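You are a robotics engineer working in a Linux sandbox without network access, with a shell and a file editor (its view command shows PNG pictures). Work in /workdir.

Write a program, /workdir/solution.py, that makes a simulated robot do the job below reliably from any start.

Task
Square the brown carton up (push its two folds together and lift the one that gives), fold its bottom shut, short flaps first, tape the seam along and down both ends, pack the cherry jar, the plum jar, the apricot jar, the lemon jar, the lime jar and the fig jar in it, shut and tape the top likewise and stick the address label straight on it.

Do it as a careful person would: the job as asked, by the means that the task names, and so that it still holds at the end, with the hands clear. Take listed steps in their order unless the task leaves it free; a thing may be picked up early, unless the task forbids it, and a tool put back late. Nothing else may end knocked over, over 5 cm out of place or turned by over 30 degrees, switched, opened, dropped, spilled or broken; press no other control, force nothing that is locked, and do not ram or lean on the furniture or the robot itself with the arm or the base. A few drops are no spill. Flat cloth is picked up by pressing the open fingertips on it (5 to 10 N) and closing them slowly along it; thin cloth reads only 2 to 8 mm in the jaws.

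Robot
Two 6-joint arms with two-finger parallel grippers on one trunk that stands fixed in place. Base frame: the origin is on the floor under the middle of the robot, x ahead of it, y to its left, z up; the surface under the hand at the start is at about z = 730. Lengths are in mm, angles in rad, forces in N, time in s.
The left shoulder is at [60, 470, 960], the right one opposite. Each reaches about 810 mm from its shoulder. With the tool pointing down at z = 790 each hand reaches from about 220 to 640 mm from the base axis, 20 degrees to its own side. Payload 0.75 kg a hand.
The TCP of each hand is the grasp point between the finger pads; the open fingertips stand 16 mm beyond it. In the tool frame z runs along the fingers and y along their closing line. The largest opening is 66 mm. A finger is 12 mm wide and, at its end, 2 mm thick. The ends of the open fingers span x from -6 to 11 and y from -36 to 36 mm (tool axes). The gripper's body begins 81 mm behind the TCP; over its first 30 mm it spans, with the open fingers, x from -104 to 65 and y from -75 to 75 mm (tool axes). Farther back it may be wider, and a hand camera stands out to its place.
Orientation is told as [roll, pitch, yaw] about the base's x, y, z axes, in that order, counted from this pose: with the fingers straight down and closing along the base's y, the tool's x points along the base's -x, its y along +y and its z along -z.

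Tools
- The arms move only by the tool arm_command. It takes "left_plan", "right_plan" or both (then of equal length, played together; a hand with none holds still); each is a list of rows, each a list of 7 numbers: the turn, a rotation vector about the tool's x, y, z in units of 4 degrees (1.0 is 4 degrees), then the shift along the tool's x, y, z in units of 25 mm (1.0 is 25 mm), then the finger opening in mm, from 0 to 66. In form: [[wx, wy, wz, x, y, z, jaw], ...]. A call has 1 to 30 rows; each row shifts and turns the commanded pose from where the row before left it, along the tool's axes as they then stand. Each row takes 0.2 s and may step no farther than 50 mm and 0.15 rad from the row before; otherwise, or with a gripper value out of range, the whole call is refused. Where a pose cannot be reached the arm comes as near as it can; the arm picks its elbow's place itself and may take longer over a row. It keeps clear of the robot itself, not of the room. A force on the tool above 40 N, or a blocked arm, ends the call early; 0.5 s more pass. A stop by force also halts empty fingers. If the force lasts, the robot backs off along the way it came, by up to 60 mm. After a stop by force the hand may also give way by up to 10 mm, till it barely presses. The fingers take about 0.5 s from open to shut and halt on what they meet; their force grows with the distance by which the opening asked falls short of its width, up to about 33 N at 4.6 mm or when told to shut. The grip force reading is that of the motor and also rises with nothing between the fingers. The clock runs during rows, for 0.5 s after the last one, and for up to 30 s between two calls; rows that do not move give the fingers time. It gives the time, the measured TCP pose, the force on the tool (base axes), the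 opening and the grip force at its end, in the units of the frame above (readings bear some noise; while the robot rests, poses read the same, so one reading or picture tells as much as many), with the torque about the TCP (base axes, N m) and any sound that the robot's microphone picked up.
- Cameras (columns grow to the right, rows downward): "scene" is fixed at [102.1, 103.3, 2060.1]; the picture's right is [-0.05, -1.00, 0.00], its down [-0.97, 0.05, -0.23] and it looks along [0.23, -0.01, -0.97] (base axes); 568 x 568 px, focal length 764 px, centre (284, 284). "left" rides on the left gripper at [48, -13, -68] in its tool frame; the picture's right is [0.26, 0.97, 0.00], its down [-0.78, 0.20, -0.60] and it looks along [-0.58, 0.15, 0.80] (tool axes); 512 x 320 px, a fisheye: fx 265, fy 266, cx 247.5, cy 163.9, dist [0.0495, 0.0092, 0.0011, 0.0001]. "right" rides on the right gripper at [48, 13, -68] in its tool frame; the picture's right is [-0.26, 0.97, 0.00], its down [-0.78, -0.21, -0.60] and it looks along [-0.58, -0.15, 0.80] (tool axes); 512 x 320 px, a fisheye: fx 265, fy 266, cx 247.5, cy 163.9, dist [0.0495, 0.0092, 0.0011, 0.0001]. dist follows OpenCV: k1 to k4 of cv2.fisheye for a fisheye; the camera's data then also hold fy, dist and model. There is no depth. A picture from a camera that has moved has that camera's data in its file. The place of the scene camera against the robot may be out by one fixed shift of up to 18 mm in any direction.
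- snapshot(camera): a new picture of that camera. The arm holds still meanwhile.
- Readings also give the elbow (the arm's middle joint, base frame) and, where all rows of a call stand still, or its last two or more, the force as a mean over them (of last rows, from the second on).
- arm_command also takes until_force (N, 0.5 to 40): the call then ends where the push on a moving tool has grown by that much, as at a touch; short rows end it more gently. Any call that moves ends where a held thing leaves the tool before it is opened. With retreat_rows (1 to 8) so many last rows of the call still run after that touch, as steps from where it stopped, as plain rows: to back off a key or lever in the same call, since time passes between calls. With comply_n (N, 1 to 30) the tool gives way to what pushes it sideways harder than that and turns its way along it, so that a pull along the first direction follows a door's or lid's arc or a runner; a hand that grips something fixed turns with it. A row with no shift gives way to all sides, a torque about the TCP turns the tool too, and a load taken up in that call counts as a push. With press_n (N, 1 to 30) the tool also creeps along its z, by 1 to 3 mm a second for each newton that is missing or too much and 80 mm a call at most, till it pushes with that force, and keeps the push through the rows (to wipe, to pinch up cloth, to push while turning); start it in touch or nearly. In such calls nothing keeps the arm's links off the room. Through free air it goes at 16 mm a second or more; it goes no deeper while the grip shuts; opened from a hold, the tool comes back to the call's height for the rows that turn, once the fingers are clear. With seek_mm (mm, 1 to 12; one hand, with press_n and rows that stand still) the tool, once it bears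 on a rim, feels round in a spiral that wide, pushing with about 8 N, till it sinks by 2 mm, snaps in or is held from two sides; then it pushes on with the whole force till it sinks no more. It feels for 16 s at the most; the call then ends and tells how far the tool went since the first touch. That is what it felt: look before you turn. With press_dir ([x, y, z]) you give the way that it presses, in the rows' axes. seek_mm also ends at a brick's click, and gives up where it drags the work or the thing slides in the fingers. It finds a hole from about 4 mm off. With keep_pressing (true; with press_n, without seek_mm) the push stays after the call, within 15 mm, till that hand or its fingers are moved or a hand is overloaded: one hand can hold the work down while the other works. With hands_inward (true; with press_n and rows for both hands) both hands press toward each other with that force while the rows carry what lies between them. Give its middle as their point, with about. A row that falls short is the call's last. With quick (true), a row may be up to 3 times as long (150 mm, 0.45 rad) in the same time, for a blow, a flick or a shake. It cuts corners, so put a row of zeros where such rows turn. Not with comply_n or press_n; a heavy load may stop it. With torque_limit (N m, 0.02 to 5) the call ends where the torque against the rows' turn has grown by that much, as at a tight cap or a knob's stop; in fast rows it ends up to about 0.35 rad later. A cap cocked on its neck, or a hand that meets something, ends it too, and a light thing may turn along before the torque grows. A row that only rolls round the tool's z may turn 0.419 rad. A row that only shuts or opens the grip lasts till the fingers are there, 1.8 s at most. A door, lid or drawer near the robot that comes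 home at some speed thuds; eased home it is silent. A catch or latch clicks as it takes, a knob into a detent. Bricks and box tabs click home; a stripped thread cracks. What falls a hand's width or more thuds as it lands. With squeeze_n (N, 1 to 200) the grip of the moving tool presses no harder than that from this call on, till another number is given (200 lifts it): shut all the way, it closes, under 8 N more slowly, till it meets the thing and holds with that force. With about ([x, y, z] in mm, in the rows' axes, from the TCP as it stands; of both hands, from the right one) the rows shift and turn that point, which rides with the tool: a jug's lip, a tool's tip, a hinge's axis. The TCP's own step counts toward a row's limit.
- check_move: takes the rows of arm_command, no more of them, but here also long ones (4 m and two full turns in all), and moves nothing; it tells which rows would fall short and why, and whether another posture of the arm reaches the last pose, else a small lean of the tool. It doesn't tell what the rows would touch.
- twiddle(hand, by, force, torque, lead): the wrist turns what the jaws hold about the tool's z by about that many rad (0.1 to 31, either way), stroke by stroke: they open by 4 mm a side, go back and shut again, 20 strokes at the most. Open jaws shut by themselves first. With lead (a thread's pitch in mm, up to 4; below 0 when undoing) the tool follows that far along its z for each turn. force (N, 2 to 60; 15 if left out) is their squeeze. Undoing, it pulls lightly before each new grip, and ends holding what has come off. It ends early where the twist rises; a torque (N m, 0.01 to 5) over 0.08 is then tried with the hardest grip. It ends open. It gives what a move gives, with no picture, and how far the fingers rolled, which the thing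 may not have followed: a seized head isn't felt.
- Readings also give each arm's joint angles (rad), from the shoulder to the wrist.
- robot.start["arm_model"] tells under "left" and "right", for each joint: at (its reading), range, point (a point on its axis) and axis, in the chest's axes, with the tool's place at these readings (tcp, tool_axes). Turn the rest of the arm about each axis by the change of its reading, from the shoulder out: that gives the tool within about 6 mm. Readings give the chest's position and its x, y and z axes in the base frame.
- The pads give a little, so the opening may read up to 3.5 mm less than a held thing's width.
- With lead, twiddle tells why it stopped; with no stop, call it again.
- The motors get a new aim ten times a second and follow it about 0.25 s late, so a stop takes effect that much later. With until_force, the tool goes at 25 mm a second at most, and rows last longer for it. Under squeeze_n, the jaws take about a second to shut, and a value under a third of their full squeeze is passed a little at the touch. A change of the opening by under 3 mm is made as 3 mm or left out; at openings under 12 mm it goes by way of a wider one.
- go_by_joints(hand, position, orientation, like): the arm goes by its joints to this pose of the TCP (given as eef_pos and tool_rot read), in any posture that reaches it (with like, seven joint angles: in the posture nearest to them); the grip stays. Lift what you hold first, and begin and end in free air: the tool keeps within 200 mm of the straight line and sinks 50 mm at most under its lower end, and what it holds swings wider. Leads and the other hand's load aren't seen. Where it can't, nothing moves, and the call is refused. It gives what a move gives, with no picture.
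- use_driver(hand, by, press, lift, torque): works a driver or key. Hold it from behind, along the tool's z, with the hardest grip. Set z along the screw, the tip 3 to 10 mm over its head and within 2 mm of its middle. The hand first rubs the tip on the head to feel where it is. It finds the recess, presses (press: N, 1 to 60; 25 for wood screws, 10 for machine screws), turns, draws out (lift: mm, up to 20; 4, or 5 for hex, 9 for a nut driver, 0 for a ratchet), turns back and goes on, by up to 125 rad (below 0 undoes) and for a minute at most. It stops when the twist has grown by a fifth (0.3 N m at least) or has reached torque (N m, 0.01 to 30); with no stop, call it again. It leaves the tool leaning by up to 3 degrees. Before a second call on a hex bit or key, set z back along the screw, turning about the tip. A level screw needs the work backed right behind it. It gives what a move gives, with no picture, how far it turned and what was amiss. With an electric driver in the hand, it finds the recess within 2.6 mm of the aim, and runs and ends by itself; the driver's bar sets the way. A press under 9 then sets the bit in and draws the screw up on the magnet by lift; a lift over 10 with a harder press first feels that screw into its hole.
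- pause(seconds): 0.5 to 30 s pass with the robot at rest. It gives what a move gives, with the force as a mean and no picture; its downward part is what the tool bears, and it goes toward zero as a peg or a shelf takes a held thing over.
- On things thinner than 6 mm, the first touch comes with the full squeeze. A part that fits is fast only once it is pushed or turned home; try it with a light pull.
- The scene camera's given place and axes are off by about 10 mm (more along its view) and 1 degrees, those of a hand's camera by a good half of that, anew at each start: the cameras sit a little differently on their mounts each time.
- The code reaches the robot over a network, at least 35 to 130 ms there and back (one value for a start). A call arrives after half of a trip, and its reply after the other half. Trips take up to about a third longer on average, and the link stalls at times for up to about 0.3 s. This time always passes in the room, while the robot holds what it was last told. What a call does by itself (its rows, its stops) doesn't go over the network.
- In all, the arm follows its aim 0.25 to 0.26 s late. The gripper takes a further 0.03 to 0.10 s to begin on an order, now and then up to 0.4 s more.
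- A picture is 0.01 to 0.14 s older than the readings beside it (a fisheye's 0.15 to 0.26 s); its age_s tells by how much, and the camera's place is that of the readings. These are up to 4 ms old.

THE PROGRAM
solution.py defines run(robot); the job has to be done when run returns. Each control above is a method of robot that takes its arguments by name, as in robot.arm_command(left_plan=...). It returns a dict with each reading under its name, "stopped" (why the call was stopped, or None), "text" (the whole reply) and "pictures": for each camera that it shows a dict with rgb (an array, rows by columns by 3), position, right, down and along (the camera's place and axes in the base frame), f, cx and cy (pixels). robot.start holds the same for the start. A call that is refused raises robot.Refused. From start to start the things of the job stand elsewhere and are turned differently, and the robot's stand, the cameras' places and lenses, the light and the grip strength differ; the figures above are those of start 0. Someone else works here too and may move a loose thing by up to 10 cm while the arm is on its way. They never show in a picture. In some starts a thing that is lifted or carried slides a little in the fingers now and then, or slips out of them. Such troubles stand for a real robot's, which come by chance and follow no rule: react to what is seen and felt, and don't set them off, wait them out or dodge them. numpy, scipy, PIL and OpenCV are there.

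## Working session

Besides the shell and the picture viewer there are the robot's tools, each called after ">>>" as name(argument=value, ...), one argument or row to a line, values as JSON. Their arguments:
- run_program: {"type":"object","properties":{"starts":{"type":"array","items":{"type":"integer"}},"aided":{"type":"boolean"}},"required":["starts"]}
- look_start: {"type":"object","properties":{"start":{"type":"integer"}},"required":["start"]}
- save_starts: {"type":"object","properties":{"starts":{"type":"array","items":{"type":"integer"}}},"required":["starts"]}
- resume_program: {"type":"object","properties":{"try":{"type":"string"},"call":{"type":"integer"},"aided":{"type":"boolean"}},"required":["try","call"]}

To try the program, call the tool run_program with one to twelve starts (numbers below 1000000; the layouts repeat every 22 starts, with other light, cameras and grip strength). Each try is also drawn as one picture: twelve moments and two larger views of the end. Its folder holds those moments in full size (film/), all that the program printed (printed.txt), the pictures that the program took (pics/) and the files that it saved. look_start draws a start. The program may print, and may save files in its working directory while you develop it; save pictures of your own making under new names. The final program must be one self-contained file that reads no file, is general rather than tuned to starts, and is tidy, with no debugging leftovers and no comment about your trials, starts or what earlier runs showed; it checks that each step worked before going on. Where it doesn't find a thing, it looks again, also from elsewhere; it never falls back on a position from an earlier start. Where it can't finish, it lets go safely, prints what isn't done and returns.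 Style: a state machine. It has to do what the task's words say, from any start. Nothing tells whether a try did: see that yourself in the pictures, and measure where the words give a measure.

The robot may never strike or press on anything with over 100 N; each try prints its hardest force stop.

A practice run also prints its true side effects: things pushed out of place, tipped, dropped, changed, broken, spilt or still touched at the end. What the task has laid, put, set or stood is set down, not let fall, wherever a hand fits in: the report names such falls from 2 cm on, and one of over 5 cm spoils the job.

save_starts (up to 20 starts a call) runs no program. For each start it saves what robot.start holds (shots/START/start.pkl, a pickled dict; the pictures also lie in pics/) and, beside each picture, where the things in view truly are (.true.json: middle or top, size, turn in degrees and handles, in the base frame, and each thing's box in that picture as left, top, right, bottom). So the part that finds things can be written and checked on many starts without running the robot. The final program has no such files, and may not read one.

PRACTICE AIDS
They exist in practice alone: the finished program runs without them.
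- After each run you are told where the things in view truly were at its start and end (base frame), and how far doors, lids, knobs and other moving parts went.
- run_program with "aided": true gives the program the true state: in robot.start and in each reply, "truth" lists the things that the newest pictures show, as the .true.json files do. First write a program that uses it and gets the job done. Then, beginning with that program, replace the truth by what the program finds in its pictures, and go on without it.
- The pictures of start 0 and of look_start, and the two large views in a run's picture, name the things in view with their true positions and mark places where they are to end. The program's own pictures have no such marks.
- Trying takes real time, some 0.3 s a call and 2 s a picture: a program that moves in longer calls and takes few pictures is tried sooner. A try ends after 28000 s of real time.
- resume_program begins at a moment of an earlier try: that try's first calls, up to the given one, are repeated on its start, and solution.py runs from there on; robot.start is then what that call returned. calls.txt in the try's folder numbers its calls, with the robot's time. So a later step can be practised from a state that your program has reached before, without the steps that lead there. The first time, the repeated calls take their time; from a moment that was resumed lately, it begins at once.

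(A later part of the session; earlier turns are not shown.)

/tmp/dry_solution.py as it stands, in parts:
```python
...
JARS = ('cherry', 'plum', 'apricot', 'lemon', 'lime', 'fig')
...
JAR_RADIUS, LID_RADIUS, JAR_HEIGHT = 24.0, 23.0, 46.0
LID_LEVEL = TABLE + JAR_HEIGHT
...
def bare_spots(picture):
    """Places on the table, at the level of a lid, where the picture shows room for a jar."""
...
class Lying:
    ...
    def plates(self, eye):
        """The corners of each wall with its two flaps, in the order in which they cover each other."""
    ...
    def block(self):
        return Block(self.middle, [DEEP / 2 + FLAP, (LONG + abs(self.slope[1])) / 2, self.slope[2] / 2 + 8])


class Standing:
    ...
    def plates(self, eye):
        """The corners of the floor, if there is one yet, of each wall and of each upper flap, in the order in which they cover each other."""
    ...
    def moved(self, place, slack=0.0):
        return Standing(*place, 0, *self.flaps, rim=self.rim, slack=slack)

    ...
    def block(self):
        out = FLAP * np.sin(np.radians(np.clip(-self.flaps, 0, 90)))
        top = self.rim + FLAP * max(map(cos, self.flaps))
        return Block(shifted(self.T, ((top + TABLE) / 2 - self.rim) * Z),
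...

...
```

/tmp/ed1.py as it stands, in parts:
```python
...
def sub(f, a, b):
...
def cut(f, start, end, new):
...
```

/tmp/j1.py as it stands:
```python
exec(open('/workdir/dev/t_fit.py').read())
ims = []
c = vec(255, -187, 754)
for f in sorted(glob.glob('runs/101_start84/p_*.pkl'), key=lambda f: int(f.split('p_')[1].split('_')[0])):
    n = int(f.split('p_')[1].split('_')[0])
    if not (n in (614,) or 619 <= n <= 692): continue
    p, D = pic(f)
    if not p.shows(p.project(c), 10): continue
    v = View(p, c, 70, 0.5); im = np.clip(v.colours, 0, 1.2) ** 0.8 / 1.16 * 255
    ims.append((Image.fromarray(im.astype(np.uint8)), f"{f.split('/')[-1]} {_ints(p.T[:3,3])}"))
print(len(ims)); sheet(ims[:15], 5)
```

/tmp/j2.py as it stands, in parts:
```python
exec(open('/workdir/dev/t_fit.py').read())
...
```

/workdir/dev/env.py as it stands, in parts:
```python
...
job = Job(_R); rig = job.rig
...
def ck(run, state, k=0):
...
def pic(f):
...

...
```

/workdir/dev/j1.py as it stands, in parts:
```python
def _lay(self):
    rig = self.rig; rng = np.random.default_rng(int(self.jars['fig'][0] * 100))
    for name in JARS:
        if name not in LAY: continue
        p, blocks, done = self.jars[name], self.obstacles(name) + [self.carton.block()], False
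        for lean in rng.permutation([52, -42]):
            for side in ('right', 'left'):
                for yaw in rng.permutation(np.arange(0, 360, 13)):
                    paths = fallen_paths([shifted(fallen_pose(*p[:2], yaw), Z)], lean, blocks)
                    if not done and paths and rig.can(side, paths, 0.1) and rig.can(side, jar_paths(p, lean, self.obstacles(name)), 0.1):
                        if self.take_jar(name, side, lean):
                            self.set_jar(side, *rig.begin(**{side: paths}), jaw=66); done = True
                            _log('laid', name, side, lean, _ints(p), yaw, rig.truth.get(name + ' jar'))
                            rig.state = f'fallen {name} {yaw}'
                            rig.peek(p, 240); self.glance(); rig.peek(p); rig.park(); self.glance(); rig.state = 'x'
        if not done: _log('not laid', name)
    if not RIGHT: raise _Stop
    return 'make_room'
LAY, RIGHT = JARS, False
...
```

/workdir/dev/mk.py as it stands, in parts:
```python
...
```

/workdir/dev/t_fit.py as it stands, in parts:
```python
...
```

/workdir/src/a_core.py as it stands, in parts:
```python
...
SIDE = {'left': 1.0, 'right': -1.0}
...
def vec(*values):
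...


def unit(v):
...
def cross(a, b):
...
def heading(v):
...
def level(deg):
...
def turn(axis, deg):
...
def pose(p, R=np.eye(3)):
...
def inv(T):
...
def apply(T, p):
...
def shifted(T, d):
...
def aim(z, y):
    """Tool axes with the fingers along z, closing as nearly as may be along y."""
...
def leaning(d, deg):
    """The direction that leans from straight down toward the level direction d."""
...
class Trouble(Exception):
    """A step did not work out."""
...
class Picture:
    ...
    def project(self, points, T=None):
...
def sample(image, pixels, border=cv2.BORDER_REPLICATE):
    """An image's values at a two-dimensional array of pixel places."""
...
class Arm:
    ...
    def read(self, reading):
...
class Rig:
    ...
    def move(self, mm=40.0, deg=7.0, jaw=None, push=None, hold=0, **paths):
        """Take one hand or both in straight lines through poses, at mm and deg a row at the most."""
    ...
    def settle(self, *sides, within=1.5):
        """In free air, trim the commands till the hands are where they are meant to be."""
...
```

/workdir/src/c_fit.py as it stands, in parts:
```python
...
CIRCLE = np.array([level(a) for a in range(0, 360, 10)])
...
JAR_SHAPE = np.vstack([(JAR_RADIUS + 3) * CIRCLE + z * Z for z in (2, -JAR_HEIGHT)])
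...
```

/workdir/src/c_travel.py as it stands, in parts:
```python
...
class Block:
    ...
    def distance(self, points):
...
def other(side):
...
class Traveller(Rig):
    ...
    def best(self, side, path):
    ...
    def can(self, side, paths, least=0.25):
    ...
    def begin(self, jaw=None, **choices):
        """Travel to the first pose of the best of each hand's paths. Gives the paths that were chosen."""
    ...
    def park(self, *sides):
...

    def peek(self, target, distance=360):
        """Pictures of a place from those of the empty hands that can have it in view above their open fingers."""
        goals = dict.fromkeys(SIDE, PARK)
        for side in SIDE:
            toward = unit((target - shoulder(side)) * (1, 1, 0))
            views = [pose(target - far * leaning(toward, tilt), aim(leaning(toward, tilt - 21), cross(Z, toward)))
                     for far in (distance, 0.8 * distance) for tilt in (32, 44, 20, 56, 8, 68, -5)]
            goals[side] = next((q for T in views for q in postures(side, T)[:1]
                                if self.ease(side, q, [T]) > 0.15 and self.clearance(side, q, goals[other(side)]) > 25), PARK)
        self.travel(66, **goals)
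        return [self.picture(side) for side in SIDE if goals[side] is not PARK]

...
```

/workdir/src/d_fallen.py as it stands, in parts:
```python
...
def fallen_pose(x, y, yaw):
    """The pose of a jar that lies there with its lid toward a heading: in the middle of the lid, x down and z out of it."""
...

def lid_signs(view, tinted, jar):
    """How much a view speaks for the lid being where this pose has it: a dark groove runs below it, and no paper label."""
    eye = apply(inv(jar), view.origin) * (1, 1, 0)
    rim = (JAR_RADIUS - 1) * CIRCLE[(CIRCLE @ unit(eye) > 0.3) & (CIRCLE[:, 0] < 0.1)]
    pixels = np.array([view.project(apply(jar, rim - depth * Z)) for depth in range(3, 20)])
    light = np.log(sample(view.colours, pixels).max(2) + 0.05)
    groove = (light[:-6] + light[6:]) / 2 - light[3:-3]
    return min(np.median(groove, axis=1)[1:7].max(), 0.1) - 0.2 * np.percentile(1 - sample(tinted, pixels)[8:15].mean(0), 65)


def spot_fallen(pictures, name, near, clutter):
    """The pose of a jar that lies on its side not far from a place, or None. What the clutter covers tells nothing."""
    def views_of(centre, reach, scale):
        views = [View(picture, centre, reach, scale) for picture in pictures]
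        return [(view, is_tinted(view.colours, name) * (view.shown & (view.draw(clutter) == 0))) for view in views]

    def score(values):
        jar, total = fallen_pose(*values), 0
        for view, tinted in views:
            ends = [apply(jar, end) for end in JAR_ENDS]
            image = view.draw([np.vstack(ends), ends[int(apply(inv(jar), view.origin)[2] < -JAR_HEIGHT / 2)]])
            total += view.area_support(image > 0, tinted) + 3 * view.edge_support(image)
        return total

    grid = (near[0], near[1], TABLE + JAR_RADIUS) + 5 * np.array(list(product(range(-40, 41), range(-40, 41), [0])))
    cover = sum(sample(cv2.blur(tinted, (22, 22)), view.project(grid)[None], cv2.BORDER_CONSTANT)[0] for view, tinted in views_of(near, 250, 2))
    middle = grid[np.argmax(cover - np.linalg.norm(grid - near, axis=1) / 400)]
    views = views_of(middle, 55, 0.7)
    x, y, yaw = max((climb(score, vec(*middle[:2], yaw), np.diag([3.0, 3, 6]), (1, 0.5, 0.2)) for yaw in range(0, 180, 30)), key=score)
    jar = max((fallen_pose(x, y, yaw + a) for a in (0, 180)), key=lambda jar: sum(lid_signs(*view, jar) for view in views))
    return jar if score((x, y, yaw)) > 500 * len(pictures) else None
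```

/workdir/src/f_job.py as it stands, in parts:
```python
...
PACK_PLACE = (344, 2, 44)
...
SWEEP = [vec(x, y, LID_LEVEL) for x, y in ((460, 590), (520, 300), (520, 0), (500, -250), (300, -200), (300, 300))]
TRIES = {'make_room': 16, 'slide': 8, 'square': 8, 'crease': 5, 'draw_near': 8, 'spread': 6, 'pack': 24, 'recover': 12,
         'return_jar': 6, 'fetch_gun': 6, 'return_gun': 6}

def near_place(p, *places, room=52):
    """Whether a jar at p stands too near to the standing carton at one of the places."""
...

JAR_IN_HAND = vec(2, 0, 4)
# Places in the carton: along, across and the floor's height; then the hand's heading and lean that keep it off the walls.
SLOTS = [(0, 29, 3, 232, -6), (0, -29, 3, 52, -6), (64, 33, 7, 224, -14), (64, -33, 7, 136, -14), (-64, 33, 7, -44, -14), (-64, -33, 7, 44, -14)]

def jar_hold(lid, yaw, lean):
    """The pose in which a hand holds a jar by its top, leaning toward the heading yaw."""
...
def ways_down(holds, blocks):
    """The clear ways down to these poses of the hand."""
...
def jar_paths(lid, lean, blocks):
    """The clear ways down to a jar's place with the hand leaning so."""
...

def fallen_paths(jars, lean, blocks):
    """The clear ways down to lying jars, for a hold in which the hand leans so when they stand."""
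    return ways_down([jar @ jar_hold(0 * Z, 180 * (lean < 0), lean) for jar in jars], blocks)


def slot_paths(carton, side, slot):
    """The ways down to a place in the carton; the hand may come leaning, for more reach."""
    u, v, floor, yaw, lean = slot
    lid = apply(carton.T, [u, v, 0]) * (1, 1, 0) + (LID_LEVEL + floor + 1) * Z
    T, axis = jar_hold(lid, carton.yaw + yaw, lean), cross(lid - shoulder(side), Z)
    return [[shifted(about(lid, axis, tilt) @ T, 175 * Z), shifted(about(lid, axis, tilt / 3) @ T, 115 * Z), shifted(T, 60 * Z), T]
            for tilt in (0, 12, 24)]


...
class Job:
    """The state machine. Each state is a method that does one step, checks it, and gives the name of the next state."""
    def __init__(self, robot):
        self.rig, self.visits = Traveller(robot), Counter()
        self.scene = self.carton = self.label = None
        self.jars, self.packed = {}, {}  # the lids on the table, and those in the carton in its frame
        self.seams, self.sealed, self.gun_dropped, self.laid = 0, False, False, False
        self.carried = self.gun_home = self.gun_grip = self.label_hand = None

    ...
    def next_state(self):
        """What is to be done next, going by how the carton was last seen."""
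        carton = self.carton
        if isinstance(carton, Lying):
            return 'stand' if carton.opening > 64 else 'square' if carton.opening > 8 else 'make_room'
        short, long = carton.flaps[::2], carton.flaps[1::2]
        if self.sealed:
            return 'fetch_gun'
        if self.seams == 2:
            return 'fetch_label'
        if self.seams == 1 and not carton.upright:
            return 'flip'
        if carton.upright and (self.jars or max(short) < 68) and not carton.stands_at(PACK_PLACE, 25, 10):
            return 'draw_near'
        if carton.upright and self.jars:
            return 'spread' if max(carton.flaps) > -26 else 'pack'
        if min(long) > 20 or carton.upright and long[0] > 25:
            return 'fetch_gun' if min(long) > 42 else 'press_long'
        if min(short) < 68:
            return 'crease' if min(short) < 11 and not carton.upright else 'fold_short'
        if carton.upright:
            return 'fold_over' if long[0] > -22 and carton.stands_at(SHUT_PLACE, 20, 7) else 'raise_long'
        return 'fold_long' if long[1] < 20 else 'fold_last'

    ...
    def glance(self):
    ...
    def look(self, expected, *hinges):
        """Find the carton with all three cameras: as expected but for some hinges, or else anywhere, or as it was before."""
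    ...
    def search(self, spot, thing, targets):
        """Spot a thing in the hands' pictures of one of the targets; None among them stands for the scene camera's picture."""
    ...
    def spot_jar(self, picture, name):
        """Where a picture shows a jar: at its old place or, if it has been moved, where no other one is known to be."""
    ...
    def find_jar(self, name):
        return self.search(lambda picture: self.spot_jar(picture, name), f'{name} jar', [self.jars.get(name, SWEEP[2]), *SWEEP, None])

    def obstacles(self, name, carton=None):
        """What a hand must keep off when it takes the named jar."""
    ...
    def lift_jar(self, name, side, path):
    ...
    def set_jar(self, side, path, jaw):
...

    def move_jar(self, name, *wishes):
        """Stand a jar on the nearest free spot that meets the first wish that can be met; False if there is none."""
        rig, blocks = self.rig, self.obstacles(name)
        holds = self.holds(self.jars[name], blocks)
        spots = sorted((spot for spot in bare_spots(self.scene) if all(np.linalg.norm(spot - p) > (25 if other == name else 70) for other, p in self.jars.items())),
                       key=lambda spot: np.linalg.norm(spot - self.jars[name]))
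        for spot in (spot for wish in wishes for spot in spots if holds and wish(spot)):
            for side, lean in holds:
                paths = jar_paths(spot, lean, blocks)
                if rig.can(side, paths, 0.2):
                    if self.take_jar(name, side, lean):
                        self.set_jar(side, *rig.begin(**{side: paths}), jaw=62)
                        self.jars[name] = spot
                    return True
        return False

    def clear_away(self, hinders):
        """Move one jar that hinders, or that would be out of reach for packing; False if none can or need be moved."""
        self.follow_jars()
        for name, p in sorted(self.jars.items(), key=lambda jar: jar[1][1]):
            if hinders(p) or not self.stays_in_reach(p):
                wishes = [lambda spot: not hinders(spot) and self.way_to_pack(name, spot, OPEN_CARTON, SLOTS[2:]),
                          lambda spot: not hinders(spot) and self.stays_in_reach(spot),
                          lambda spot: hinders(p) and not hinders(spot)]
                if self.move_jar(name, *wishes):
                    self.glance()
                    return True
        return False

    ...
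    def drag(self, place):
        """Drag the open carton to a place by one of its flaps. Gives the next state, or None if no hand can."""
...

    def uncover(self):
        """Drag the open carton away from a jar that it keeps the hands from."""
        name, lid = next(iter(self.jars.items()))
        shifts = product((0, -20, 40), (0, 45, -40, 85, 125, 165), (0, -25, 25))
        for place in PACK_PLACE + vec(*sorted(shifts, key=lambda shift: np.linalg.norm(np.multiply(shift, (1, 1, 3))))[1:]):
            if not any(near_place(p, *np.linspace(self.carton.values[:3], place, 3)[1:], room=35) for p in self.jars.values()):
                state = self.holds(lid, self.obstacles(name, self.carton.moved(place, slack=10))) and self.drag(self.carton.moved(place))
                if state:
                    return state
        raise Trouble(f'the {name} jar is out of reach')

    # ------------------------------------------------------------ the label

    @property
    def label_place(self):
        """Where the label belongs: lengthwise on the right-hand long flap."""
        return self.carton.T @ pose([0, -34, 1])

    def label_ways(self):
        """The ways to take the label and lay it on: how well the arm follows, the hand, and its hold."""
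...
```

```bash
cd /workdir && sed -i 's|groove = (light\[:-6\] + light\[6:\]) / 2 - light\[3:-3\]|groove = np.minimum(light[:-6], light[6:]) - light[3:-3]|' src/d_fallen.py && timeout 500 python3 /tmp/j3.py | awk '{print $1,$2,$(NF-5),$(NF-4),$(NF-2),$(NF-1)}' | paste - - 
```

```text
120 cherry 0 6223 -0.522 -0.053	120 cherry 0 6160 -0.570 -0.041
120 plum 1 7127 -0.022 0.015	120 plum -179 7054 0.026 -0.009
121 cherry 0 8487 0.214 -0.020	121 cherry 0 8350 0.172 -0.026
121 plum 1 5195 -0.671 0.096	121 plum 3 5014 -0.679 -0.031
121 apricot 1 6884 -0.455 0.097	121 apricot 0 6733 -0.495 0.066
121 lemon 1 6718 0.228 -0.497	121 lemon 0 6759 -0.562 0.174
121 lime 1 7558 0.068 -0.180	121 lime 1 7501 -0.144 0.051
121 fig -1 7502 -0.009 0.004	121 fig 178 7383 0.058 -0.012
122 cherry -0 8620 0.013 0.114	122 cherry 1 8501 0.006 0.046
122 plum 1 7237 0.166 -0.011	122 plum 1 7023 0.110 -0.002
122 apricot 1 8842 -0.023 0.007	122 apricot 1 8741 -0.010 0.001
122 lemon 2 8048 0.227 -0.006	122 lemon 1 7864 0.172 -0.009
122 lime 2 4945 0.094 -0.646	122 lime 2 4649 0.027 -0.703
122 fig -178 7412 0.072 -0.055	122 fig -179 7332 0.022 -0.059
123 cherry 0 8350 0.196 -0.017	123 cherry 0 8291 0.145 -0.020
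123 plum -1 7442 0.139 -0.021	123 plum -1 7324 0.077 -0.027
123 apricot -2 8369 -0.254 0.082	123 apricot -2 8295 -0.279 0.050
123 lemon 1 6935 -0.482 0.052	123 lemon -0 6864 -0.537 0.051
123 lime 1 6662 -0.463 0.029	123 lime 2 6535 -0.523 0.027
123 fig 1 5534 -0.686 0.052	123 fig 3 5366 -0.671 0.066
084 fig -180 6907 -0.142 -0.007	
```

```bash
cd /workdir && sed -i 's|light = np.log(sample(view.colours, pixels).max(2) + 0.05)|light = np.log(np.ptp(sample(view.colours, pixels), axis=2) + 0.05)|' src/d_fallen.py && timeout 500 python3 /tmp/j3.py | awk '{print $1,$2,$(NF-5),$(NF-4),$(NF-2),$(NF-1)}' | paste - - 
```

```text
120 cherry 0 6223 -0.691 -0.004	120 cherry 0 6160 -0.724 0.005
120 plum 1 7127 -0.041 0.021	120 plum 1 7054 -0.085 -0.033
121 cherry 0 8487 0.113 -0.034	121 cherry 0 8350 0.065 -0.046
121 plum 1 5195 -0.638 -0.051	121 plum 3 5014 -0.643 -0.165
121 apricot 1 6884 -0.807 -0.031	121 apricot 0 6733 -0.913 -0.019
121 lemon 1 6718 -0.056 -1.327	121 lemon 0 6759 -0.983 -0.085
121 lime 1 7558 0.035 -0.201	121 lime 1 7501 -0.166 -0.012
121 fig -1 7502 -0.039 -0.016	121 fig -2 7383 -0.070 -0.045
122 cherry -0 8620 -0.035 0.070	122 cherry 1 8501 -0.053 0.012
122 plum 1 7237 0.102 -0.042	122 plum 1 7023 0.042 -0.059
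122 apricot 1 8842 -0.028 0.016	122 apricot 1 8741 -0.044 -0.009
122 lemon 2 8048 0.072 -0.029	122 lemon 1 7864 0.046 -0.025
122 lime 2 4945 -0.036 -0.653	122 lime 2 4649 -0.128 -0.713
122 fig 2 7412 -0.033 -0.025	122 fig 1 7332 -0.075 -0.029
123 cherry 0 8350 0.109 -0.024	123 cherry 0 8291 0.062 -0.053
123 plum -1 7442 0.076 -0.045	123 plum -1 7324 0.003 -0.049
123 apricot -2 8369 -0.318 0.036	123 apricot -2 8295 -0.335 0.006
123 lemon 1 6935 -0.565 -0.017	123 lemon -0 6864 -0.689 -0.019
123 lime 1 6662 -0.530 0.032	123 lime 2 6535 -0.549 0.006
123 fig 1 5534 -0.676 -0.171	123 fig 3 5366 -0.674 -0.155
084 fig -180 6907 -0.372 -0.039	
```

```bash
cd /workdir && python3 - <<'EOF'
exec(open('/tmp/ed1.py').read())
f = 'src/d_fallen.py'
sub(f, "def lid_signs(view, tinted, jar):", "def lid_signs(view, jar):")
cut(f, "    pixels = np.array([view.project(apply(jar, rim", "def spot_fallen", '''    colours = sample(view.colours, np.array([view.project(apply(jar, rim - depth * Z)) for depth in range(3, 20)]))
    strength = np.log(np.ptp(colours, axis=2) + 0.05)
    groove = np.minimum(strength[:-6], strength[6:]) - strength[3:-3]
    paper = (colours[8:15].min(2) > 0.4) & (np.ptp(colours[8:15], axis=2) < 0.2)
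    return np.clip(np.median(groove, axis=1)[1:7].max(), -0.03, 0.1) - 0.2 * np.percentile(paper.mean(0), 65)


''')
sub(f, "sum(lid_signs(*view, jar) for view in views)", "sum(lid_signs(view, jar) for view, _ in views)")
sub(f, "> 500 * len(pictures)", "> 2500")
f = 'src/c_travel.py'
sub(f, "def peek(self, target, distance=360):", "def peek(self, target, distance=360, tilts=(32, 44, 20, 56, 8, 68, -5)):")
sub(f, "for tilt in (32, 44, 20, 56, 8, 68, -5)]", "for tilt in tilts]")
f = 'src/f_job.py'
sub(f, "self.carried = self.gun_home = self.gun_grip = self.label_hand = None", "self.carried = self.missing = self.gun_home = self.gun_grip = self.label_hand = None")
sub(f, '''        carton = self.carton
        if isinstance(carton, Lying):
            return 'stand' if''', '''        carton = self.carton
        if self.missing in self.jars:
            return 'pick_up'
        if isinstance(carton, Lying):
            return 'stand' if''')
sub(f, '''        return self.search(lambda picture: self.spot_jar(picture, name), f'{name} jar', [self.jars.get(name, SWEEP[2]), *SWEEP, None])
''', '''        self.missing = name
        lid = self.search(lambda picture: self.spot_jar(picture, name), f'{name} jar', [self.jars.get(name, SWEEP[2]), *SWEEP, None])
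        self.missing = None
        return lid
''')
sub(f, '''        spots = sorted((spot for spot in bare_spots(self.scene) if all(np.linalg.norm(spot - p) > (25 if other == name else 70) for other, p in self.jars.items())),
                       key=lambda spot: np.linalg.norm(spot - self.jars[name]))
''', '''        spots = self.spots_for(name)
''')
sub(f, '''    def move_jar(self, name, *wishes):
''', '''    def spots_for(self, name):
        """The free spots on the table, from those near a jar on."""
        spots = [spot for spot in bare_spots(self.scene) if all(np.linalg.norm(spot - p) > (25 if other == name else 70) for other, p in self.jars.items())]
        return sorted(spots, key=lambda spot: np.linalg.norm(spot - self.jars[name]))

    def move_jar(self, name, *wishes):
''')
sub(f, '''    def clear_away(self, hinders):
''', '''    def find_fallen(self, name):
        rig, pictures = self.rig, [*self.rig.peek(self.jars[name]), self.glance()]
        clutter = [*self.carton.plates(Z), *[lid + JAR_SHAPE for other, lid in self.jars.items() if other != name]]
        jar = spot_fallen(pictures, name, self.jars[name], clutter)
        if jar is not None:
            jar = spot_fallen(pictures + rig.peek(jar[:3, 3], 190, (-5, 8, 20, 32)), name, jar[:3, 3], clutter)
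        if jar is None:
            raise Trouble(f'the {name} jar does not lie near its old place')
        return jar

    def ways_to_pick_up(self, jar, leans, blocks):
        """The hands and holds with which a lying jar can be taken, and the way down to it."""
        ways = ((side, lean, fallen_paths([jar], lean, blocks)) for lean in leans for side in ('right', 'left'))
        return ((side, lean, paths) for side, lean, paths in ways if paths and self.rig.best(side, paths[0]) > 0.07)

    def pick_up(self):
        """Stand a jar up again that has fallen on its side. If no hand gets at its lid, lay it in a handier way first."""
        rig, name, self.missing = self.rig, self.missing, None
        jar, blocks = self.find_fallen(name), [*self.obstacles(name), self.carton.block()][:None if isinstance(self.carton, Lying) else -1]
        self.note(f'fallen {np.round(apply(jar, -23 * Z))} {heading(jar[:3, 2]):.0f} {rig.recent.get(name + " jar")}')
        for (side, lean, paths), spot in product(self.ways_to_pick_up(jar, RIGHTING + TURNING, blocks), self.spots_for(name)[:90:3]):
            if lean in RIGHTING:
                onward = jar_paths(spot, lean, blocks)
            else:
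                places = [fallen_pose(*spot[:2], yaw) for yaw in range(0, 360, 30)]
                onward = fallen_paths([place for place in places if any(self.ways_to_pick_up(place, RIGHTING[:2], blocks))], lean, blocks)
            if rig.can(side, onward, 0.12):
                rig.park(other(side))
                path, = rig.begin(66, **{side: paths})
                rig.move(**{side: path[1:3]}, mm=20)
                rig.settle(side, within=2.5)
                self.lift_jar(name, side, path)
                self.set_jar(side, *rig.begin(**{side: onward}), jaw=66)
                self.jars[name], self.missing = spot, None if lean in RIGHTING else name
                self.look(self.carton)
                return self.next_state()
        raise Trouble(f'no hand gets at the fallen {name} jar')

    def clear_away(self, hinders):
''')
sub(f, "JAR_IN_HAND = vec(2, 0, 4)\n", "JAR_IN_HAND = vec(2, 0, 4)\nRIGHTING, TURNING = (52, -42, 62, -32), (90, -90, 105, -105, 75, -75)  # the leans that a hand at a lying jar would have if it stood\n")
sub(f, "jar, blocks = self.find_fallen(name), [*self.obstacles(name), self.carton.block()][:None if isinstance(self.carton, Lying) else -1]", "jar, blocks = self.find_fallen(name), self.obstacles(name)")
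sub(f, "'return_jar': 6,", "'return_jar': 6, 'pick_up': 6,")
s = open('/tmp/j3.py').read()
EOF
timeout 500 python3 /tmp/j3.py | awk '{print $1,$2,$(NF-5),$(NF-4),$(NF-2),$(NF-1)}' | paste - - | grep -E 'fig|plum|17'
cat > /tmp/j5.py <<'EOF'
exec(open('/workdir/dev/t_fit.py').read())
ck('101_start84', 'pack', 3); job.scene = pic(sorted(glob.glob('runs/101_start84/p_631_scene.pkl'))[0])[0]
name = 'fig'; job.jars = {name: vec(250, -200, 776)}
for x, y in ((255, -187), (330, -240), (450, -200), (540, -60), (560, 200), (250, 230)):
    out = ''; t0 = time.time(); job.jars[name] = vec(x, y, 776); blocks = job.obstacles(name)
    for yaw in range(0, 360, 30):
        jar = fallen_pose(x, y, yaw); r = '  -  '
        for (side, lean, paths), spot in product(job.ways_to_pick_up(jar, RIGHTING + TURNING, blocks), job.spots_for(name)[:90:3]):
            if lean in RIGHTING: onward = jar_paths(spot, lean, blocks)
            else:
                places = [fallen_pose(*spot[:2], a) for a in range(0, 360, 30)]
                onward = fallen_paths([place for place in places if any(job.ways_to_pick_up(place, RIGHTING[:2], blocks))], lean, blocks)
            if rig.can(side, onward, 0.12): r = f'{side[0]}{lean:4d}'; break
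        out += r + ' '
    print(x, y, out, f'{time.time() - t0:.0f}s')
EOF
timeout 500 python3 /tmp/j5.py
```

```text
120 plum 1 7127 -0.038 0.030	120 plum 1 7054 -0.074 -0.010
121 plum 1 5195 -0.628 -0.049	121 plum 3 5014 -0.643 -0.144
121 fig -1 7502 -0.039 -0.011	121 fig -2 7383 -0.070 -0.050
122 plum 1 7237 0.095 -0.042	122 plum 1 7023 -0.018 -0.058
122 fig 2 7412 -0.033 -0.018	122 fig -179 7332 -0.065 -0.147
123 plum -1 7442 0.079 -0.045	123 plum -1 7324 0.006 -0.049
123 lemon 1 6935 -0.562 -0.017	123 lemon -0 6864 -0.558 -0.019
123 fig 1 5534 -0.643 -0.197	123 fig 3 5366 -0.674 -0.216
084 fig -180 6907 -0.113 -0.039	
255 -187   -     -     -     -     -     -     -     -     -     -   r  52 r  52  0s
330 -240 r  52 r  90 r -90 r -90 r -90 r  90 r  90 r  90 r  52 r  52 r  52 r  52  1s
450 -200 r  90 r  90 r  90 r -90 r -90 r -90 r  90 r -42 r  52 r  52 r  52 r  52  0s
540 -60   -     -     -     -     -     -     -     -     -     -     -     -    0s
560 200 l  90 l  90 l  62 l  52 l  52 l -42 l  90 l  90 l  90 l  90 l  90 l  90  0s
250 230 l  90 l  52 l  52   -     -   l 105 l 105 l 105 l -90   -     -   l 105  1s
```

```bash
cd /workdir && cat > /tmp/j6.py <<'EOF'
exec(open('/workdir/dev/t_fit.py').read())
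rng = np.random.default_rng(0); tally = Counter()
def end_paths(jar, blocks):
    m = apply(jar, -23 * Z); a = jar[:3, 2]
    holds = [pose(m - R @ JAR_IN_HAND, R) for lean in (0, 15, -15, 30, -30, 45, -45) for s in (1, -1) for R in [aim(leaning(cross(a, Z), lean), s * a)]]
    return ways_down(holds, blocks)
for d in sorted(glob.glob('runs/101_*')):
    if not glob.glob(d + '/ck_*_pack.pkl'): continue
    ck(d[5:], 'pack', 0); jars = dict(job.jars)
    for name in JARS:
        job.jars = {n: p for n, p in jars.items() if JARS.index(n) >= JARS.index(name)}; blocks = job.obstacles(name)
        for k in range(5):
            p = jars[name] + rng.uniform(5, 45) * level(rng.uniform(0, 360)); c = p - 22 * Z
            if min(b.distance(c[None])[0] for b in blocks) < 26: continue
            jar = fallen_pose(*p[:2], rng.uniform(0, 360))
            R = any(job.ways_to_pick_up(jar, RIGHTING, blocks)); T = R or any(job.ways_to_pick_up(jar, TURNING, blocks))
            T2 = T or any(job.ways_to_pick_up(jar, (120, -120, 135, -135), blocks))
            E = T2 or any(rig.best(s, path) > 0.07 for s in SIDE for path in end_paths(jar, blocks))
            free = job.obstacles(name, job.carton.moved(np.add(PACK_PLACE, (0, 400, 0))))
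            U = T2 or any(job.ways_to_pick_up(jar, RIGHTING + TURNING + (120, -120, 135, -135), free))
            tally.update(n=1, R=R, T=T, T2=T2, E=E, U=U, EU=E or U, up=bool(job.holds(p, blocks)))
print(tally)
EOF
timeout 500 python3 /tmp/j6.py
```

```text
Counter({'n': 279, 'up': 273, 'EU': 250, 'U': 236, 'E': 223, 'T2': 186, 'T': 167, 'R': 75})
```

```bash
cd /workdir && python3 - <<'EOF'
exec(open('/tmp/ed1.py').read())
f = 'src/d_fallen.py'
sub(f, "    eye = apply(inv(jar), view.origin) * (1, 1, 0)\n    rim = (JAR_RADIUS - 1) * CIRCLE[(CIRCLE @ unit(eye) > 0.3) & (CIRCLE[:, 0] < 0.1)]",
       "    eye = unit(apply(inv(jar), view.origin))\n    rim = (JAR_RADIUS - 1) * CIRCLE[(CIRCLE @ unit(eye * (1, 1, 0)) > 0.4) & (CIRCLE[:, 0] < 0.1)]")
sub(f, "    return np.clip(np.median(groove, axis=1)[1:7].max(), -0.03, 0.1) - 0.2 * np.percentile(paper.mean(0), 65)\n",
       "    return (np.clip(np.median(groove, axis=1)[1:7].max(), -0.03, 0.1) - 0.2 * np.median(paper.mean(0))) * max(1 - 2 * abs(eye[2]), 0.1)\n")
f = 'src/f_job.py'
sub(f, "RIGHTING, TURNING = (52, -42, 62, -32), (90, -90, 105, -105, 75, -75)  # the leans that a hand at a lying jar would have if it stood\n", "")
cut(f, "def fallen_paths(", "def slot_paths(", '''# Holds in the frame of a lying jar: those in which it can be stood up, and those, across it or by its ends, in which it can only be moved.
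RIGHTING = [jar_hold(0 * Z, 180 * (lean < 0), lean) for lean in (52, -42, 62, -32)]
MOVING = [jar_hold(0 * Z, 180 * (lean < 0), lean) for lean in (90, -90, 105, -105, 75, -75, 120, -120, 135, -135)]
MOVING += [pose(-JAR_HEIGHT / 2 * Z, aim(level(lean), end * Z)) @ pose(-JAR_IN_HAND) for lean in (0, 15, -15, 30, -30, 45, -45) for end in (1, -1)]


''')
cut(f, "    def ways_to_pick_up(", "    def clear_away(", '''    def ways_to_pick_up(self, jar, holds, blocks):
        """The hands and holds with which a lying jar can be taken, each with its way down."""
        ways = ((side, hold, path) for hold in holds for path in ways_down([jar @ hold], blocks) for side in ('right', 'left'))
        return (way for way in ways if self.rig.best(way[0], way[2]) > 0.07)

    def set_right(self, name, jar, upright):
        """Stand a lying jar on a free spot, or lay it there such that it can be stood up; False if no hand can."""
        rig, blocks = self.rig, self.obstacles(name)
        for (side, hold, path), spot in product(self.ways_to_pick_up(jar, RIGHTING if upright else MOVING, blocks), self.spots_for(name)[:120:3]):
            places = [pose(spot, turn(Z, yaw)) if upright else fallen_pose(*spot[:2], yaw) for yaw in range(0, 360, 20)]
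            onward = ways_down([place @ hold for place in places if upright or any(self.ways_to_pick_up(place, RIGHTING[:1], blocks))], blocks)
            if rig.can(side, onward, 0.12):
                rig.park(other(side))
                rig.begin(66, **{side: [path]})
                rig.move(**{side: path[1:3]}, mm=20)
                rig.settle(side, within=2.5)
                self.lift_jar(name, side, path)
                self.set_jar(side, *rig.begin(**{side: onward}), jaw=66)
                self.jars[name] = spot
                return True
        return False

    def pick_up(self):
        """Stand a jar up again that has fallen on its side."""
        name, self.missing = self.missing, None
        jar = self.find_fallen(name)
        self.note(f'fallen {np.round(apply(jar, -23 * Z))} {heading(jar[:3, 2]):.0f} {getattr(self.rig, "recent", {}).get(name + " jar")}')
        self.jars[name], self.missing = vec(*jar[:2, 3], LID_LEVEL), name
        if self.set_right(name, jar, upright=True):
            self.missing = None
        elif not self.set_right(name, jar, upright=False):
            return self.drag_away(name, lambda blocks: any(self.ways_to_pick_up(jar, RIGHTING + MOVING, blocks)))
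        self.look(self.carton)
        return self.next_state()

''')
cut(f, "    def uncover(self):", "    # ------------------------------------------------------------ the label", '''    def drag_away(self, name, takeable):
        """Drag the open carton to where the named jar can be taken from among the blocks."""
        shifts = sorted(product((0, -20, 40), (0, 45, -40, 85, 125, 165), (0, -25, 25)), key=lambda shift: np.linalg.norm(np.multiply(shift, (1, 1, 3))))
        for place in np.add(PACK_PLACE, shifts[1:]) if self.seams == 1 else ():
            if not any(near_place(p, *np.linspace(self.carton.values[:3], place, 3)[1:], room=35) for p in self.jars.values()):
                state = takeable(self.obstacles(name, self.carton.moved(place, slack=10))) and self.drag(self.carton.moved(place))
                if state:
                    return state
        raise Trouble(f'the {name} jar is out of reach')

    def uncover(self):
        name, lid = next(iter(self.jars.items()))
        return self.drag_away(name, lambda blocks: self.holds(lid, blocks))

''')
# test: lay some jars down, then let the job find them
s = open('dev/j1.py').read()
s = s.replace("fallen_paths([shifted(fallen_pose(*p[:2], yaw), Z)], lean, blocks)", "ways_down([shifted(fallen_pose(*p[:2], yaw), Z) @ jar_hold(0 * Z, 180 * (lean < 0), lean)], blocks)")
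s = s.replace("rig.peek(p, 240); self.glance(); rig.peek(p); rig.park(); self.glance(); rig.state = 'x'", "rig.state = 'x'; rig.park(); LAY.remove(name); return 'pack' if self.seams else 'make_room'")
s = s[:s.index("    if not RIGHT")] + '''        LAY.remove(name)
    return self.next_state0()
LAY = None
Job.next_state0 = Job.next_state
def _ns(self):
    global LAY
    st = self.next_state0()
    if st == 'pack':
        if LAY is None: LAY = [JARS[(int(self.label[0, 3]) + 2 * k) % 6] for k in range(3)]
        nxt = next(n for n in JARS if n in self.jars)
        if nxt in LAY: self.target = nxt; return 'lay'
    return st
Job.next_state = _ns; Job.lay = _lay; TRIES['lay'] = 6; TRIES['pick_up'] = 10
'''
s = s.replace("if name not in LAY: continue", "if name != self.target: continue").replace(" + [self.carton.block()]", "")
open('dev/j1.py', 'w').write(s)
EOF
timeout 500 python3 /tmp/j3.py | awk '{print $1,$2,$(NF-5),$(NF-4),$(NF-2),$(NF-1)}' | paste - - | grep -E 'fig|plum|17'; cat dev/j1.py dev/dryall.sh; cat dev/dry_stubs.py
```

```text
120 plum 1 7127 -0.012 0.024	120 plum 1 7054 -0.025 0.005
121 cherry 0 8487 0.036 -0.014	121 cherry 0 8350 0.020 -0.017
121 plum 1 5195 -0.204 0.007	121 plum 3 5014 -0.203 -0.007
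121 fig 179 7502 -0.004 -0.004	121 fig -2 7383 -0.009 -0.008
122 cherry -0 8620 -0.014 0.028	122 cherry 1 8501 -0.017 0.014
122 plum 1 7237 0.022 -0.012	122 plum 1 7023 0.010 -0.023
122 fig 2 7412 -0.006 0.009	122 fig 1 7332 -0.015 -0.009
123 plum -1 7442 0.012 -0.013	123 plum -1 7324 0.002 -0.012
123 fig 1 5534 -0.201 -0.000	123 fig 3 5366 -0.220 -0.034
084 fig 0 6907 0.000 -0.011	

def _lay(self):
    rig = self.rig; rng = np.random.default_rng(int(self.jars['fig'][0] * 100))
    for name in JARS:
        if name != self.target: continue
        p, blocks, done = self.jars[name], self.obstacles(name), False
        for lean in rng.permutation([52, -42]):
            for side in ('right', 'left'):
                for yaw in rng.permutation(np.arange(0, 360, 13)):
                    paths = ways_down([shifted(fallen_pose(*p[:2], yaw), Z) @ jar_hold(0 * Z, 180 * (lean < 0), lean)], blocks)
                    if not done and paths and rig.can(side, paths, 0.1) and rig.can(side, jar_paths(p, lean, self.obstacles(name)), 0.1):
                        if self.take_jar(name, side, lean):
                            self.set_jar(side, *rig.begin(**{side: paths}), jaw=66); done = True
                            _log('laid', name, side, lean, _ints(p), yaw, rig.truth.get(name + ' jar'))
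                            rig.state = f'fallen {name} {yaw}'
                            rig.state = 'x'; rig.park(); LAY.remove(name); return 'pack' if self.seams else 'make_room'
        if not done: _log('not laid', name)
        LAY.remove(name)
    return self.next_state0()
LAY = None
Job.next_state0 = Job.next_state
def _ns(self):
    global LAY
    st = self.next_state0()
    if st == 'pack':
        if LAY is None: LAY = [JARS[(int(self.label[0, 3]) + 2 * k) % 6] for k in range(3)]
        nxt = next(n for n in JARS if n in self.jars)
        if nxt in LAY: self.target = nxt; return 'lay'
    return st
Job.next_state = _ns; Job.lay = _lay; TRIES['lay'] = 6; TRIES['pick_up'] = 10
cd /workdir; cp solution.py /tmp/dry_solution.py
(for s in 0 1 2 3 4 5 6 7 8 9 10; do timeout 200 python3 dev/dry.py $s 2>&1 | tail -3; done > /tmp/d1.txt) &
(for s in 11 12 13 14 15 16 17 18 19 20 21; do timeout 200 python3 dev/dry.py $s 2>&1 | tail -3; done > /tmp/d2.txt) &
wait; cat /tmp/d1.txt /tmp/d2.txt
def bare_spots(picture):
    self = JOB; lo = {21: -125, 3: -225, 14: -225}.get(st, -275); out = []; B = feeder_blocks(self.label)
    for x in range(260, 610, 15):
        for y in range(lo, 400, 15):
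            p = vec(x, y, LID_LEVEL)
            if min(b.distance(p) for b in B) > 44 and self.carton.block().distance(vec(x, y, 735)) > 44: out.append(p)
    return out
def spot_label(picture):
    t = true_things(st).get('address label', {'centre': [600, -100, 805], 'yaw': -90}); return None if G.state == 'lay_label' else pose(t['centre'], turn(Z, t['yaw'] + 90))
def trace_label(picture, label): return label
def spot_carton(picture, guess): return Lying(*DRY_FLAT)
def spot_gun(picture): return pose([550, 459, 755])
def held_gun(*a): return gun_grip(38 + 17 * (st % 2))
Job.spot_jar = lambda self, picture, name: self.jars.get(name, vec(560, -200, LID_LEVEL))
Rig.picture = lambda self, camera: None
_grip = Rig.grip
def _g(self, side, jaw, hold=0):
    _grip(self, side, (47 if self.state in ('make_room', 'pack', 'draw_near') and 'take_jar' in [f.name for f in traceback.extract_stack()] else 22 if self.state == 'fetch_gun' else 2) if jaw == 0 else jaw, hold)
Rig.grip = _g
Rig.touch_down = lambda self, *sides, reach=0: [6] * len(sides)
_spans = iter(range(10 ** 6, 0, -20)); Folds.span = lambda self, rig: next(_spans)
_roll = Job.roll
def _r(self, *a, **k): _roll(self, *a, **k); return Counter(rip=3, snap=int(a[0][0][2] == 56))
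Job.roll = _r
_sj = Job.set_jar
def _sj2(self, side, path, jaw):
    R.moves = getattr(R, 'moves', 0) + 1; _sj(self, side, path, jaw)
Job.set_jar = _sj2
def fit_carton(pictures, guess, hinges, clutter): return guess, 1.0
```

```bash
cd /workdir && ls src dev && wc -l src/*.py && cat dev/dryall.sh && cat dev/j1.py
```

```text
dev:
box.py
calfit.py
crop.py
dbg.py
design.py
dry.py
dry_stubs.py
dryall.sh
e1.py
e10.py
e11.py
e12.py
e13.py
e14.py
e15.py
e16.py
e17.py
e18.py
e19.py
e2.py
e20.py
e21.py
e22.py
e23.py
e24.py
e25.py
e26.py
e3.py
e4.py
e5.py
e6.py
e7.py
e8.py
e9.py
env.py
f1.py
f2.py
fric.py
g1.py
g2.py
g3.py
g4.py
g5.py
g6.py
g7.py
g8.py
gun.py
harness.py
j1.py
l1.py
layouts.py
lg.sh
lib.py
lidcols.pkl
mk.py
mk.sh
q1.py
q2.py
s1.py
s2.py
s3.py
s4.py
s5.py
s6.py
s7.py
s8.py
s9.py
scan.py
sheet.py
show.py
stiff.py
t_a.py
t_cal.py
t_cal2.py
t_fing.py
t_fit.py
t_flip.py
t_gun.py
t_gun2.py
t_label.py
t_lids.py
t_look.py
t_mod.py
t_pack.py
t_plan.py
tools.py
tp.py
x1.py
x10.py
x11.py
x2.py
x3.py
x4.py
x5.py
x6.py
x7.py
x8.py
x9.py

src:
a_core.py
b_jars.py
c_fit.py
c_travel.py
d_carton.py
d_fallen.py
e_gun.py
e_label.py
f_job.py
   486 src/a_core.py
   184 src/b_jars.py
    79 src/c_fit.py
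   189 src/c_travel.py
   164 src/d_carton.py
    52 src/d_fallen.py
   104 src/e_gun.py
    81 src/e_label.py
  1070 src/f_job.py
  2409 total
cd /workdir; cp solution.py /tmp/dry_solution.py
(for s in 0 1 2 3 4 5 6 7 8 9 10; do timeout 200 python3 dev/dry.py $s 2>&1 | tail -3; done > /tmp/d1.txt) &
(for s in 11 12 13 14 15 16 17 18 19 20 21; do timeout 200 python3 dev/dry.py $s 2>&1 | tail -3; done > /tmp/d2.txt) &
wait; cat /tmp/d1.txt /tmp/d2.txt

def _lay(self):
    rig = self.rig; rng = np.random.default_rng(int(self.jars['fig'][0] * 100))
    for name in JARS:
        if name != self.target: continue
        p, blocks, done = self.jars[name], self.obstacles(name), False
        for lean in rng.permutation([52, -42]):
            for side in ('right', 'left'):
                for yaw in rng.permutation(np.arange(0, 360, 13)):
                    paths = ways_down([shifted(fallen_pose(*p[:2], yaw), Z) @ jar_hold(0 * Z, 180 * (lean < 0), lean)], blocks)
                    if not done and paths and rig.can(side, paths, 0.1) and rig.can(side, jar_paths(p, lean, self.obstacles(name)), 0.1):
                        if self.take_jar(name, side, lean):
                            self.set_jar(side, *rig.begin(**{side: paths}), jaw=66); done = True
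                            _log('laid', name, side, lean, _ints(p), yaw, rig.truth.get(name + ' jar'))
                            rig.state = f'fallen {name} {yaw}'
                            rig.state = 'x'; rig.park(); LAY.remove(name); return 'pack' if self.seams else 'make_room'
        if not done: _log('not laid', name)
        LAY.remove(name)
    return self.next_state0()
LAY = None
Job.next_state0 = Job.next_state
def _ns(self):
    global LAY
    st = self.next_state0()
    if st == 'pack':
        if LAY is None: LAY = [JARS[(int(self.label[0, 3]) + 2 * k) % 6] for k in range(3)]
        nxt = next(n for n in JARS if n in self.jars)
        if nxt in LAY: self.target = nxt; return 'lay'
    return st
Job.next_state = _ns; Job.lay = _lay; TRIES['lay'] = 6; TRIES['pick_up'] = 10
```

```bash
cd /workdir && python3 dev/mk.py troubles=0; timeout 550 sh dev/dryall.sh 2>&1 | tail -40
```

```text
The carton is packed, taped and labelled.
start 2: check_label t=1061 jar moves 8 slides 1 cpu 10 {'square': (-20, 90)}
The carton is packed, taped and labelled.
start 3: check_label t=1120 jar moves 10 slides 2 cpu 13 {'square': (-20, 90)}
The carton is packed, taped and labelled.
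start 4: check_label t=1099 jar moves 9 slides 1 cpu 12 {'square': (-20, 90)}
The carton is packed, taped and labelled.
start 5: check_label t=1127 jar moves 10 slides 1 cpu 11 {'square': (-20, 90)}
The carton is packed, taped and labelled.
start 6: check_label t=1158 jar moves 12 slides 1 cpu 11 {'square': (-20, 90)}
The carton is packed, taped and labelled.
start 7: check_label t=1072 jar moves 8 slides 1 cpu 9 {'square': (-20, 90)}
The carton is packed, taped and labelled.
start 8: check_label t=1110 jar moves 10 slides 1 cpu 10 {'square': (-20, 90)}
The carton is packed, taped and labelled.
start 9: check_label t=1110 jar moves 10 slides 1 cpu 10 {'square': (-20, 90)}
The carton is packed, taped and labelled.
start 10: check_label t=1141 jar moves 10 slides 1 cpu 12 {'square': (-20, 90)}
The carton is packed, taped and labelled.
start 11: check_label t=1099 jar moves 10 slides 1 cpu 10 {'square': (-20, 90)}
The carton is packed, taped and labelled.
start 12: check_label t=1095 jar moves 9 slides 1 cpu 11 {'square': (-20, 90)}
The carton is packed, taped and labelled.
start 13: check_label t=1115 jar moves 10 slides 1 cpu 11 {'square': (-20, 90)}
The carton is packed, taped and labelled.
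start 14: check_label t=1153 jar moves 11 slides 2 cpu 13 {'square': (-20, 90)}
The carton is packed, taped and labelled.
start 15: check_label t=1129 jar moves 11 slides 1 cpu 12 {'square': (-20, 90)}
The carton is packed, taped and labelled.
start 16: check_label t=1115 jar moves 10 slides 1 cpu 11 {'square': (-20, 90)}
The carton is packed, taped and labelled.
start 17: check_label t=1108 jar moves 10 slides 1 cpu 10 {'square': (-20, 90)}
The carton is packed, taped and labelled.
start 18: check_label t=1109 jar moves 10 slides 1 cpu 11 {'square': (-20, 90)}
The carton is packed, taped and labelled.
start 19: check_label t=1100 jar moves 10 slides 1 cpu 10 {'square': (-20, 90)}
The carton is packed, taped and labelled.
start 20: check_label t=1137 jar moves 11 slides 1 cpu 10 {'square': (-20, 90)}
The carton is packed, taped and labelled.
start 21: check_label t=1208 jar moves 13 slides 2 cpu 29 {'square': (-20, 90), 'lay_label': (-5, -5)}
```

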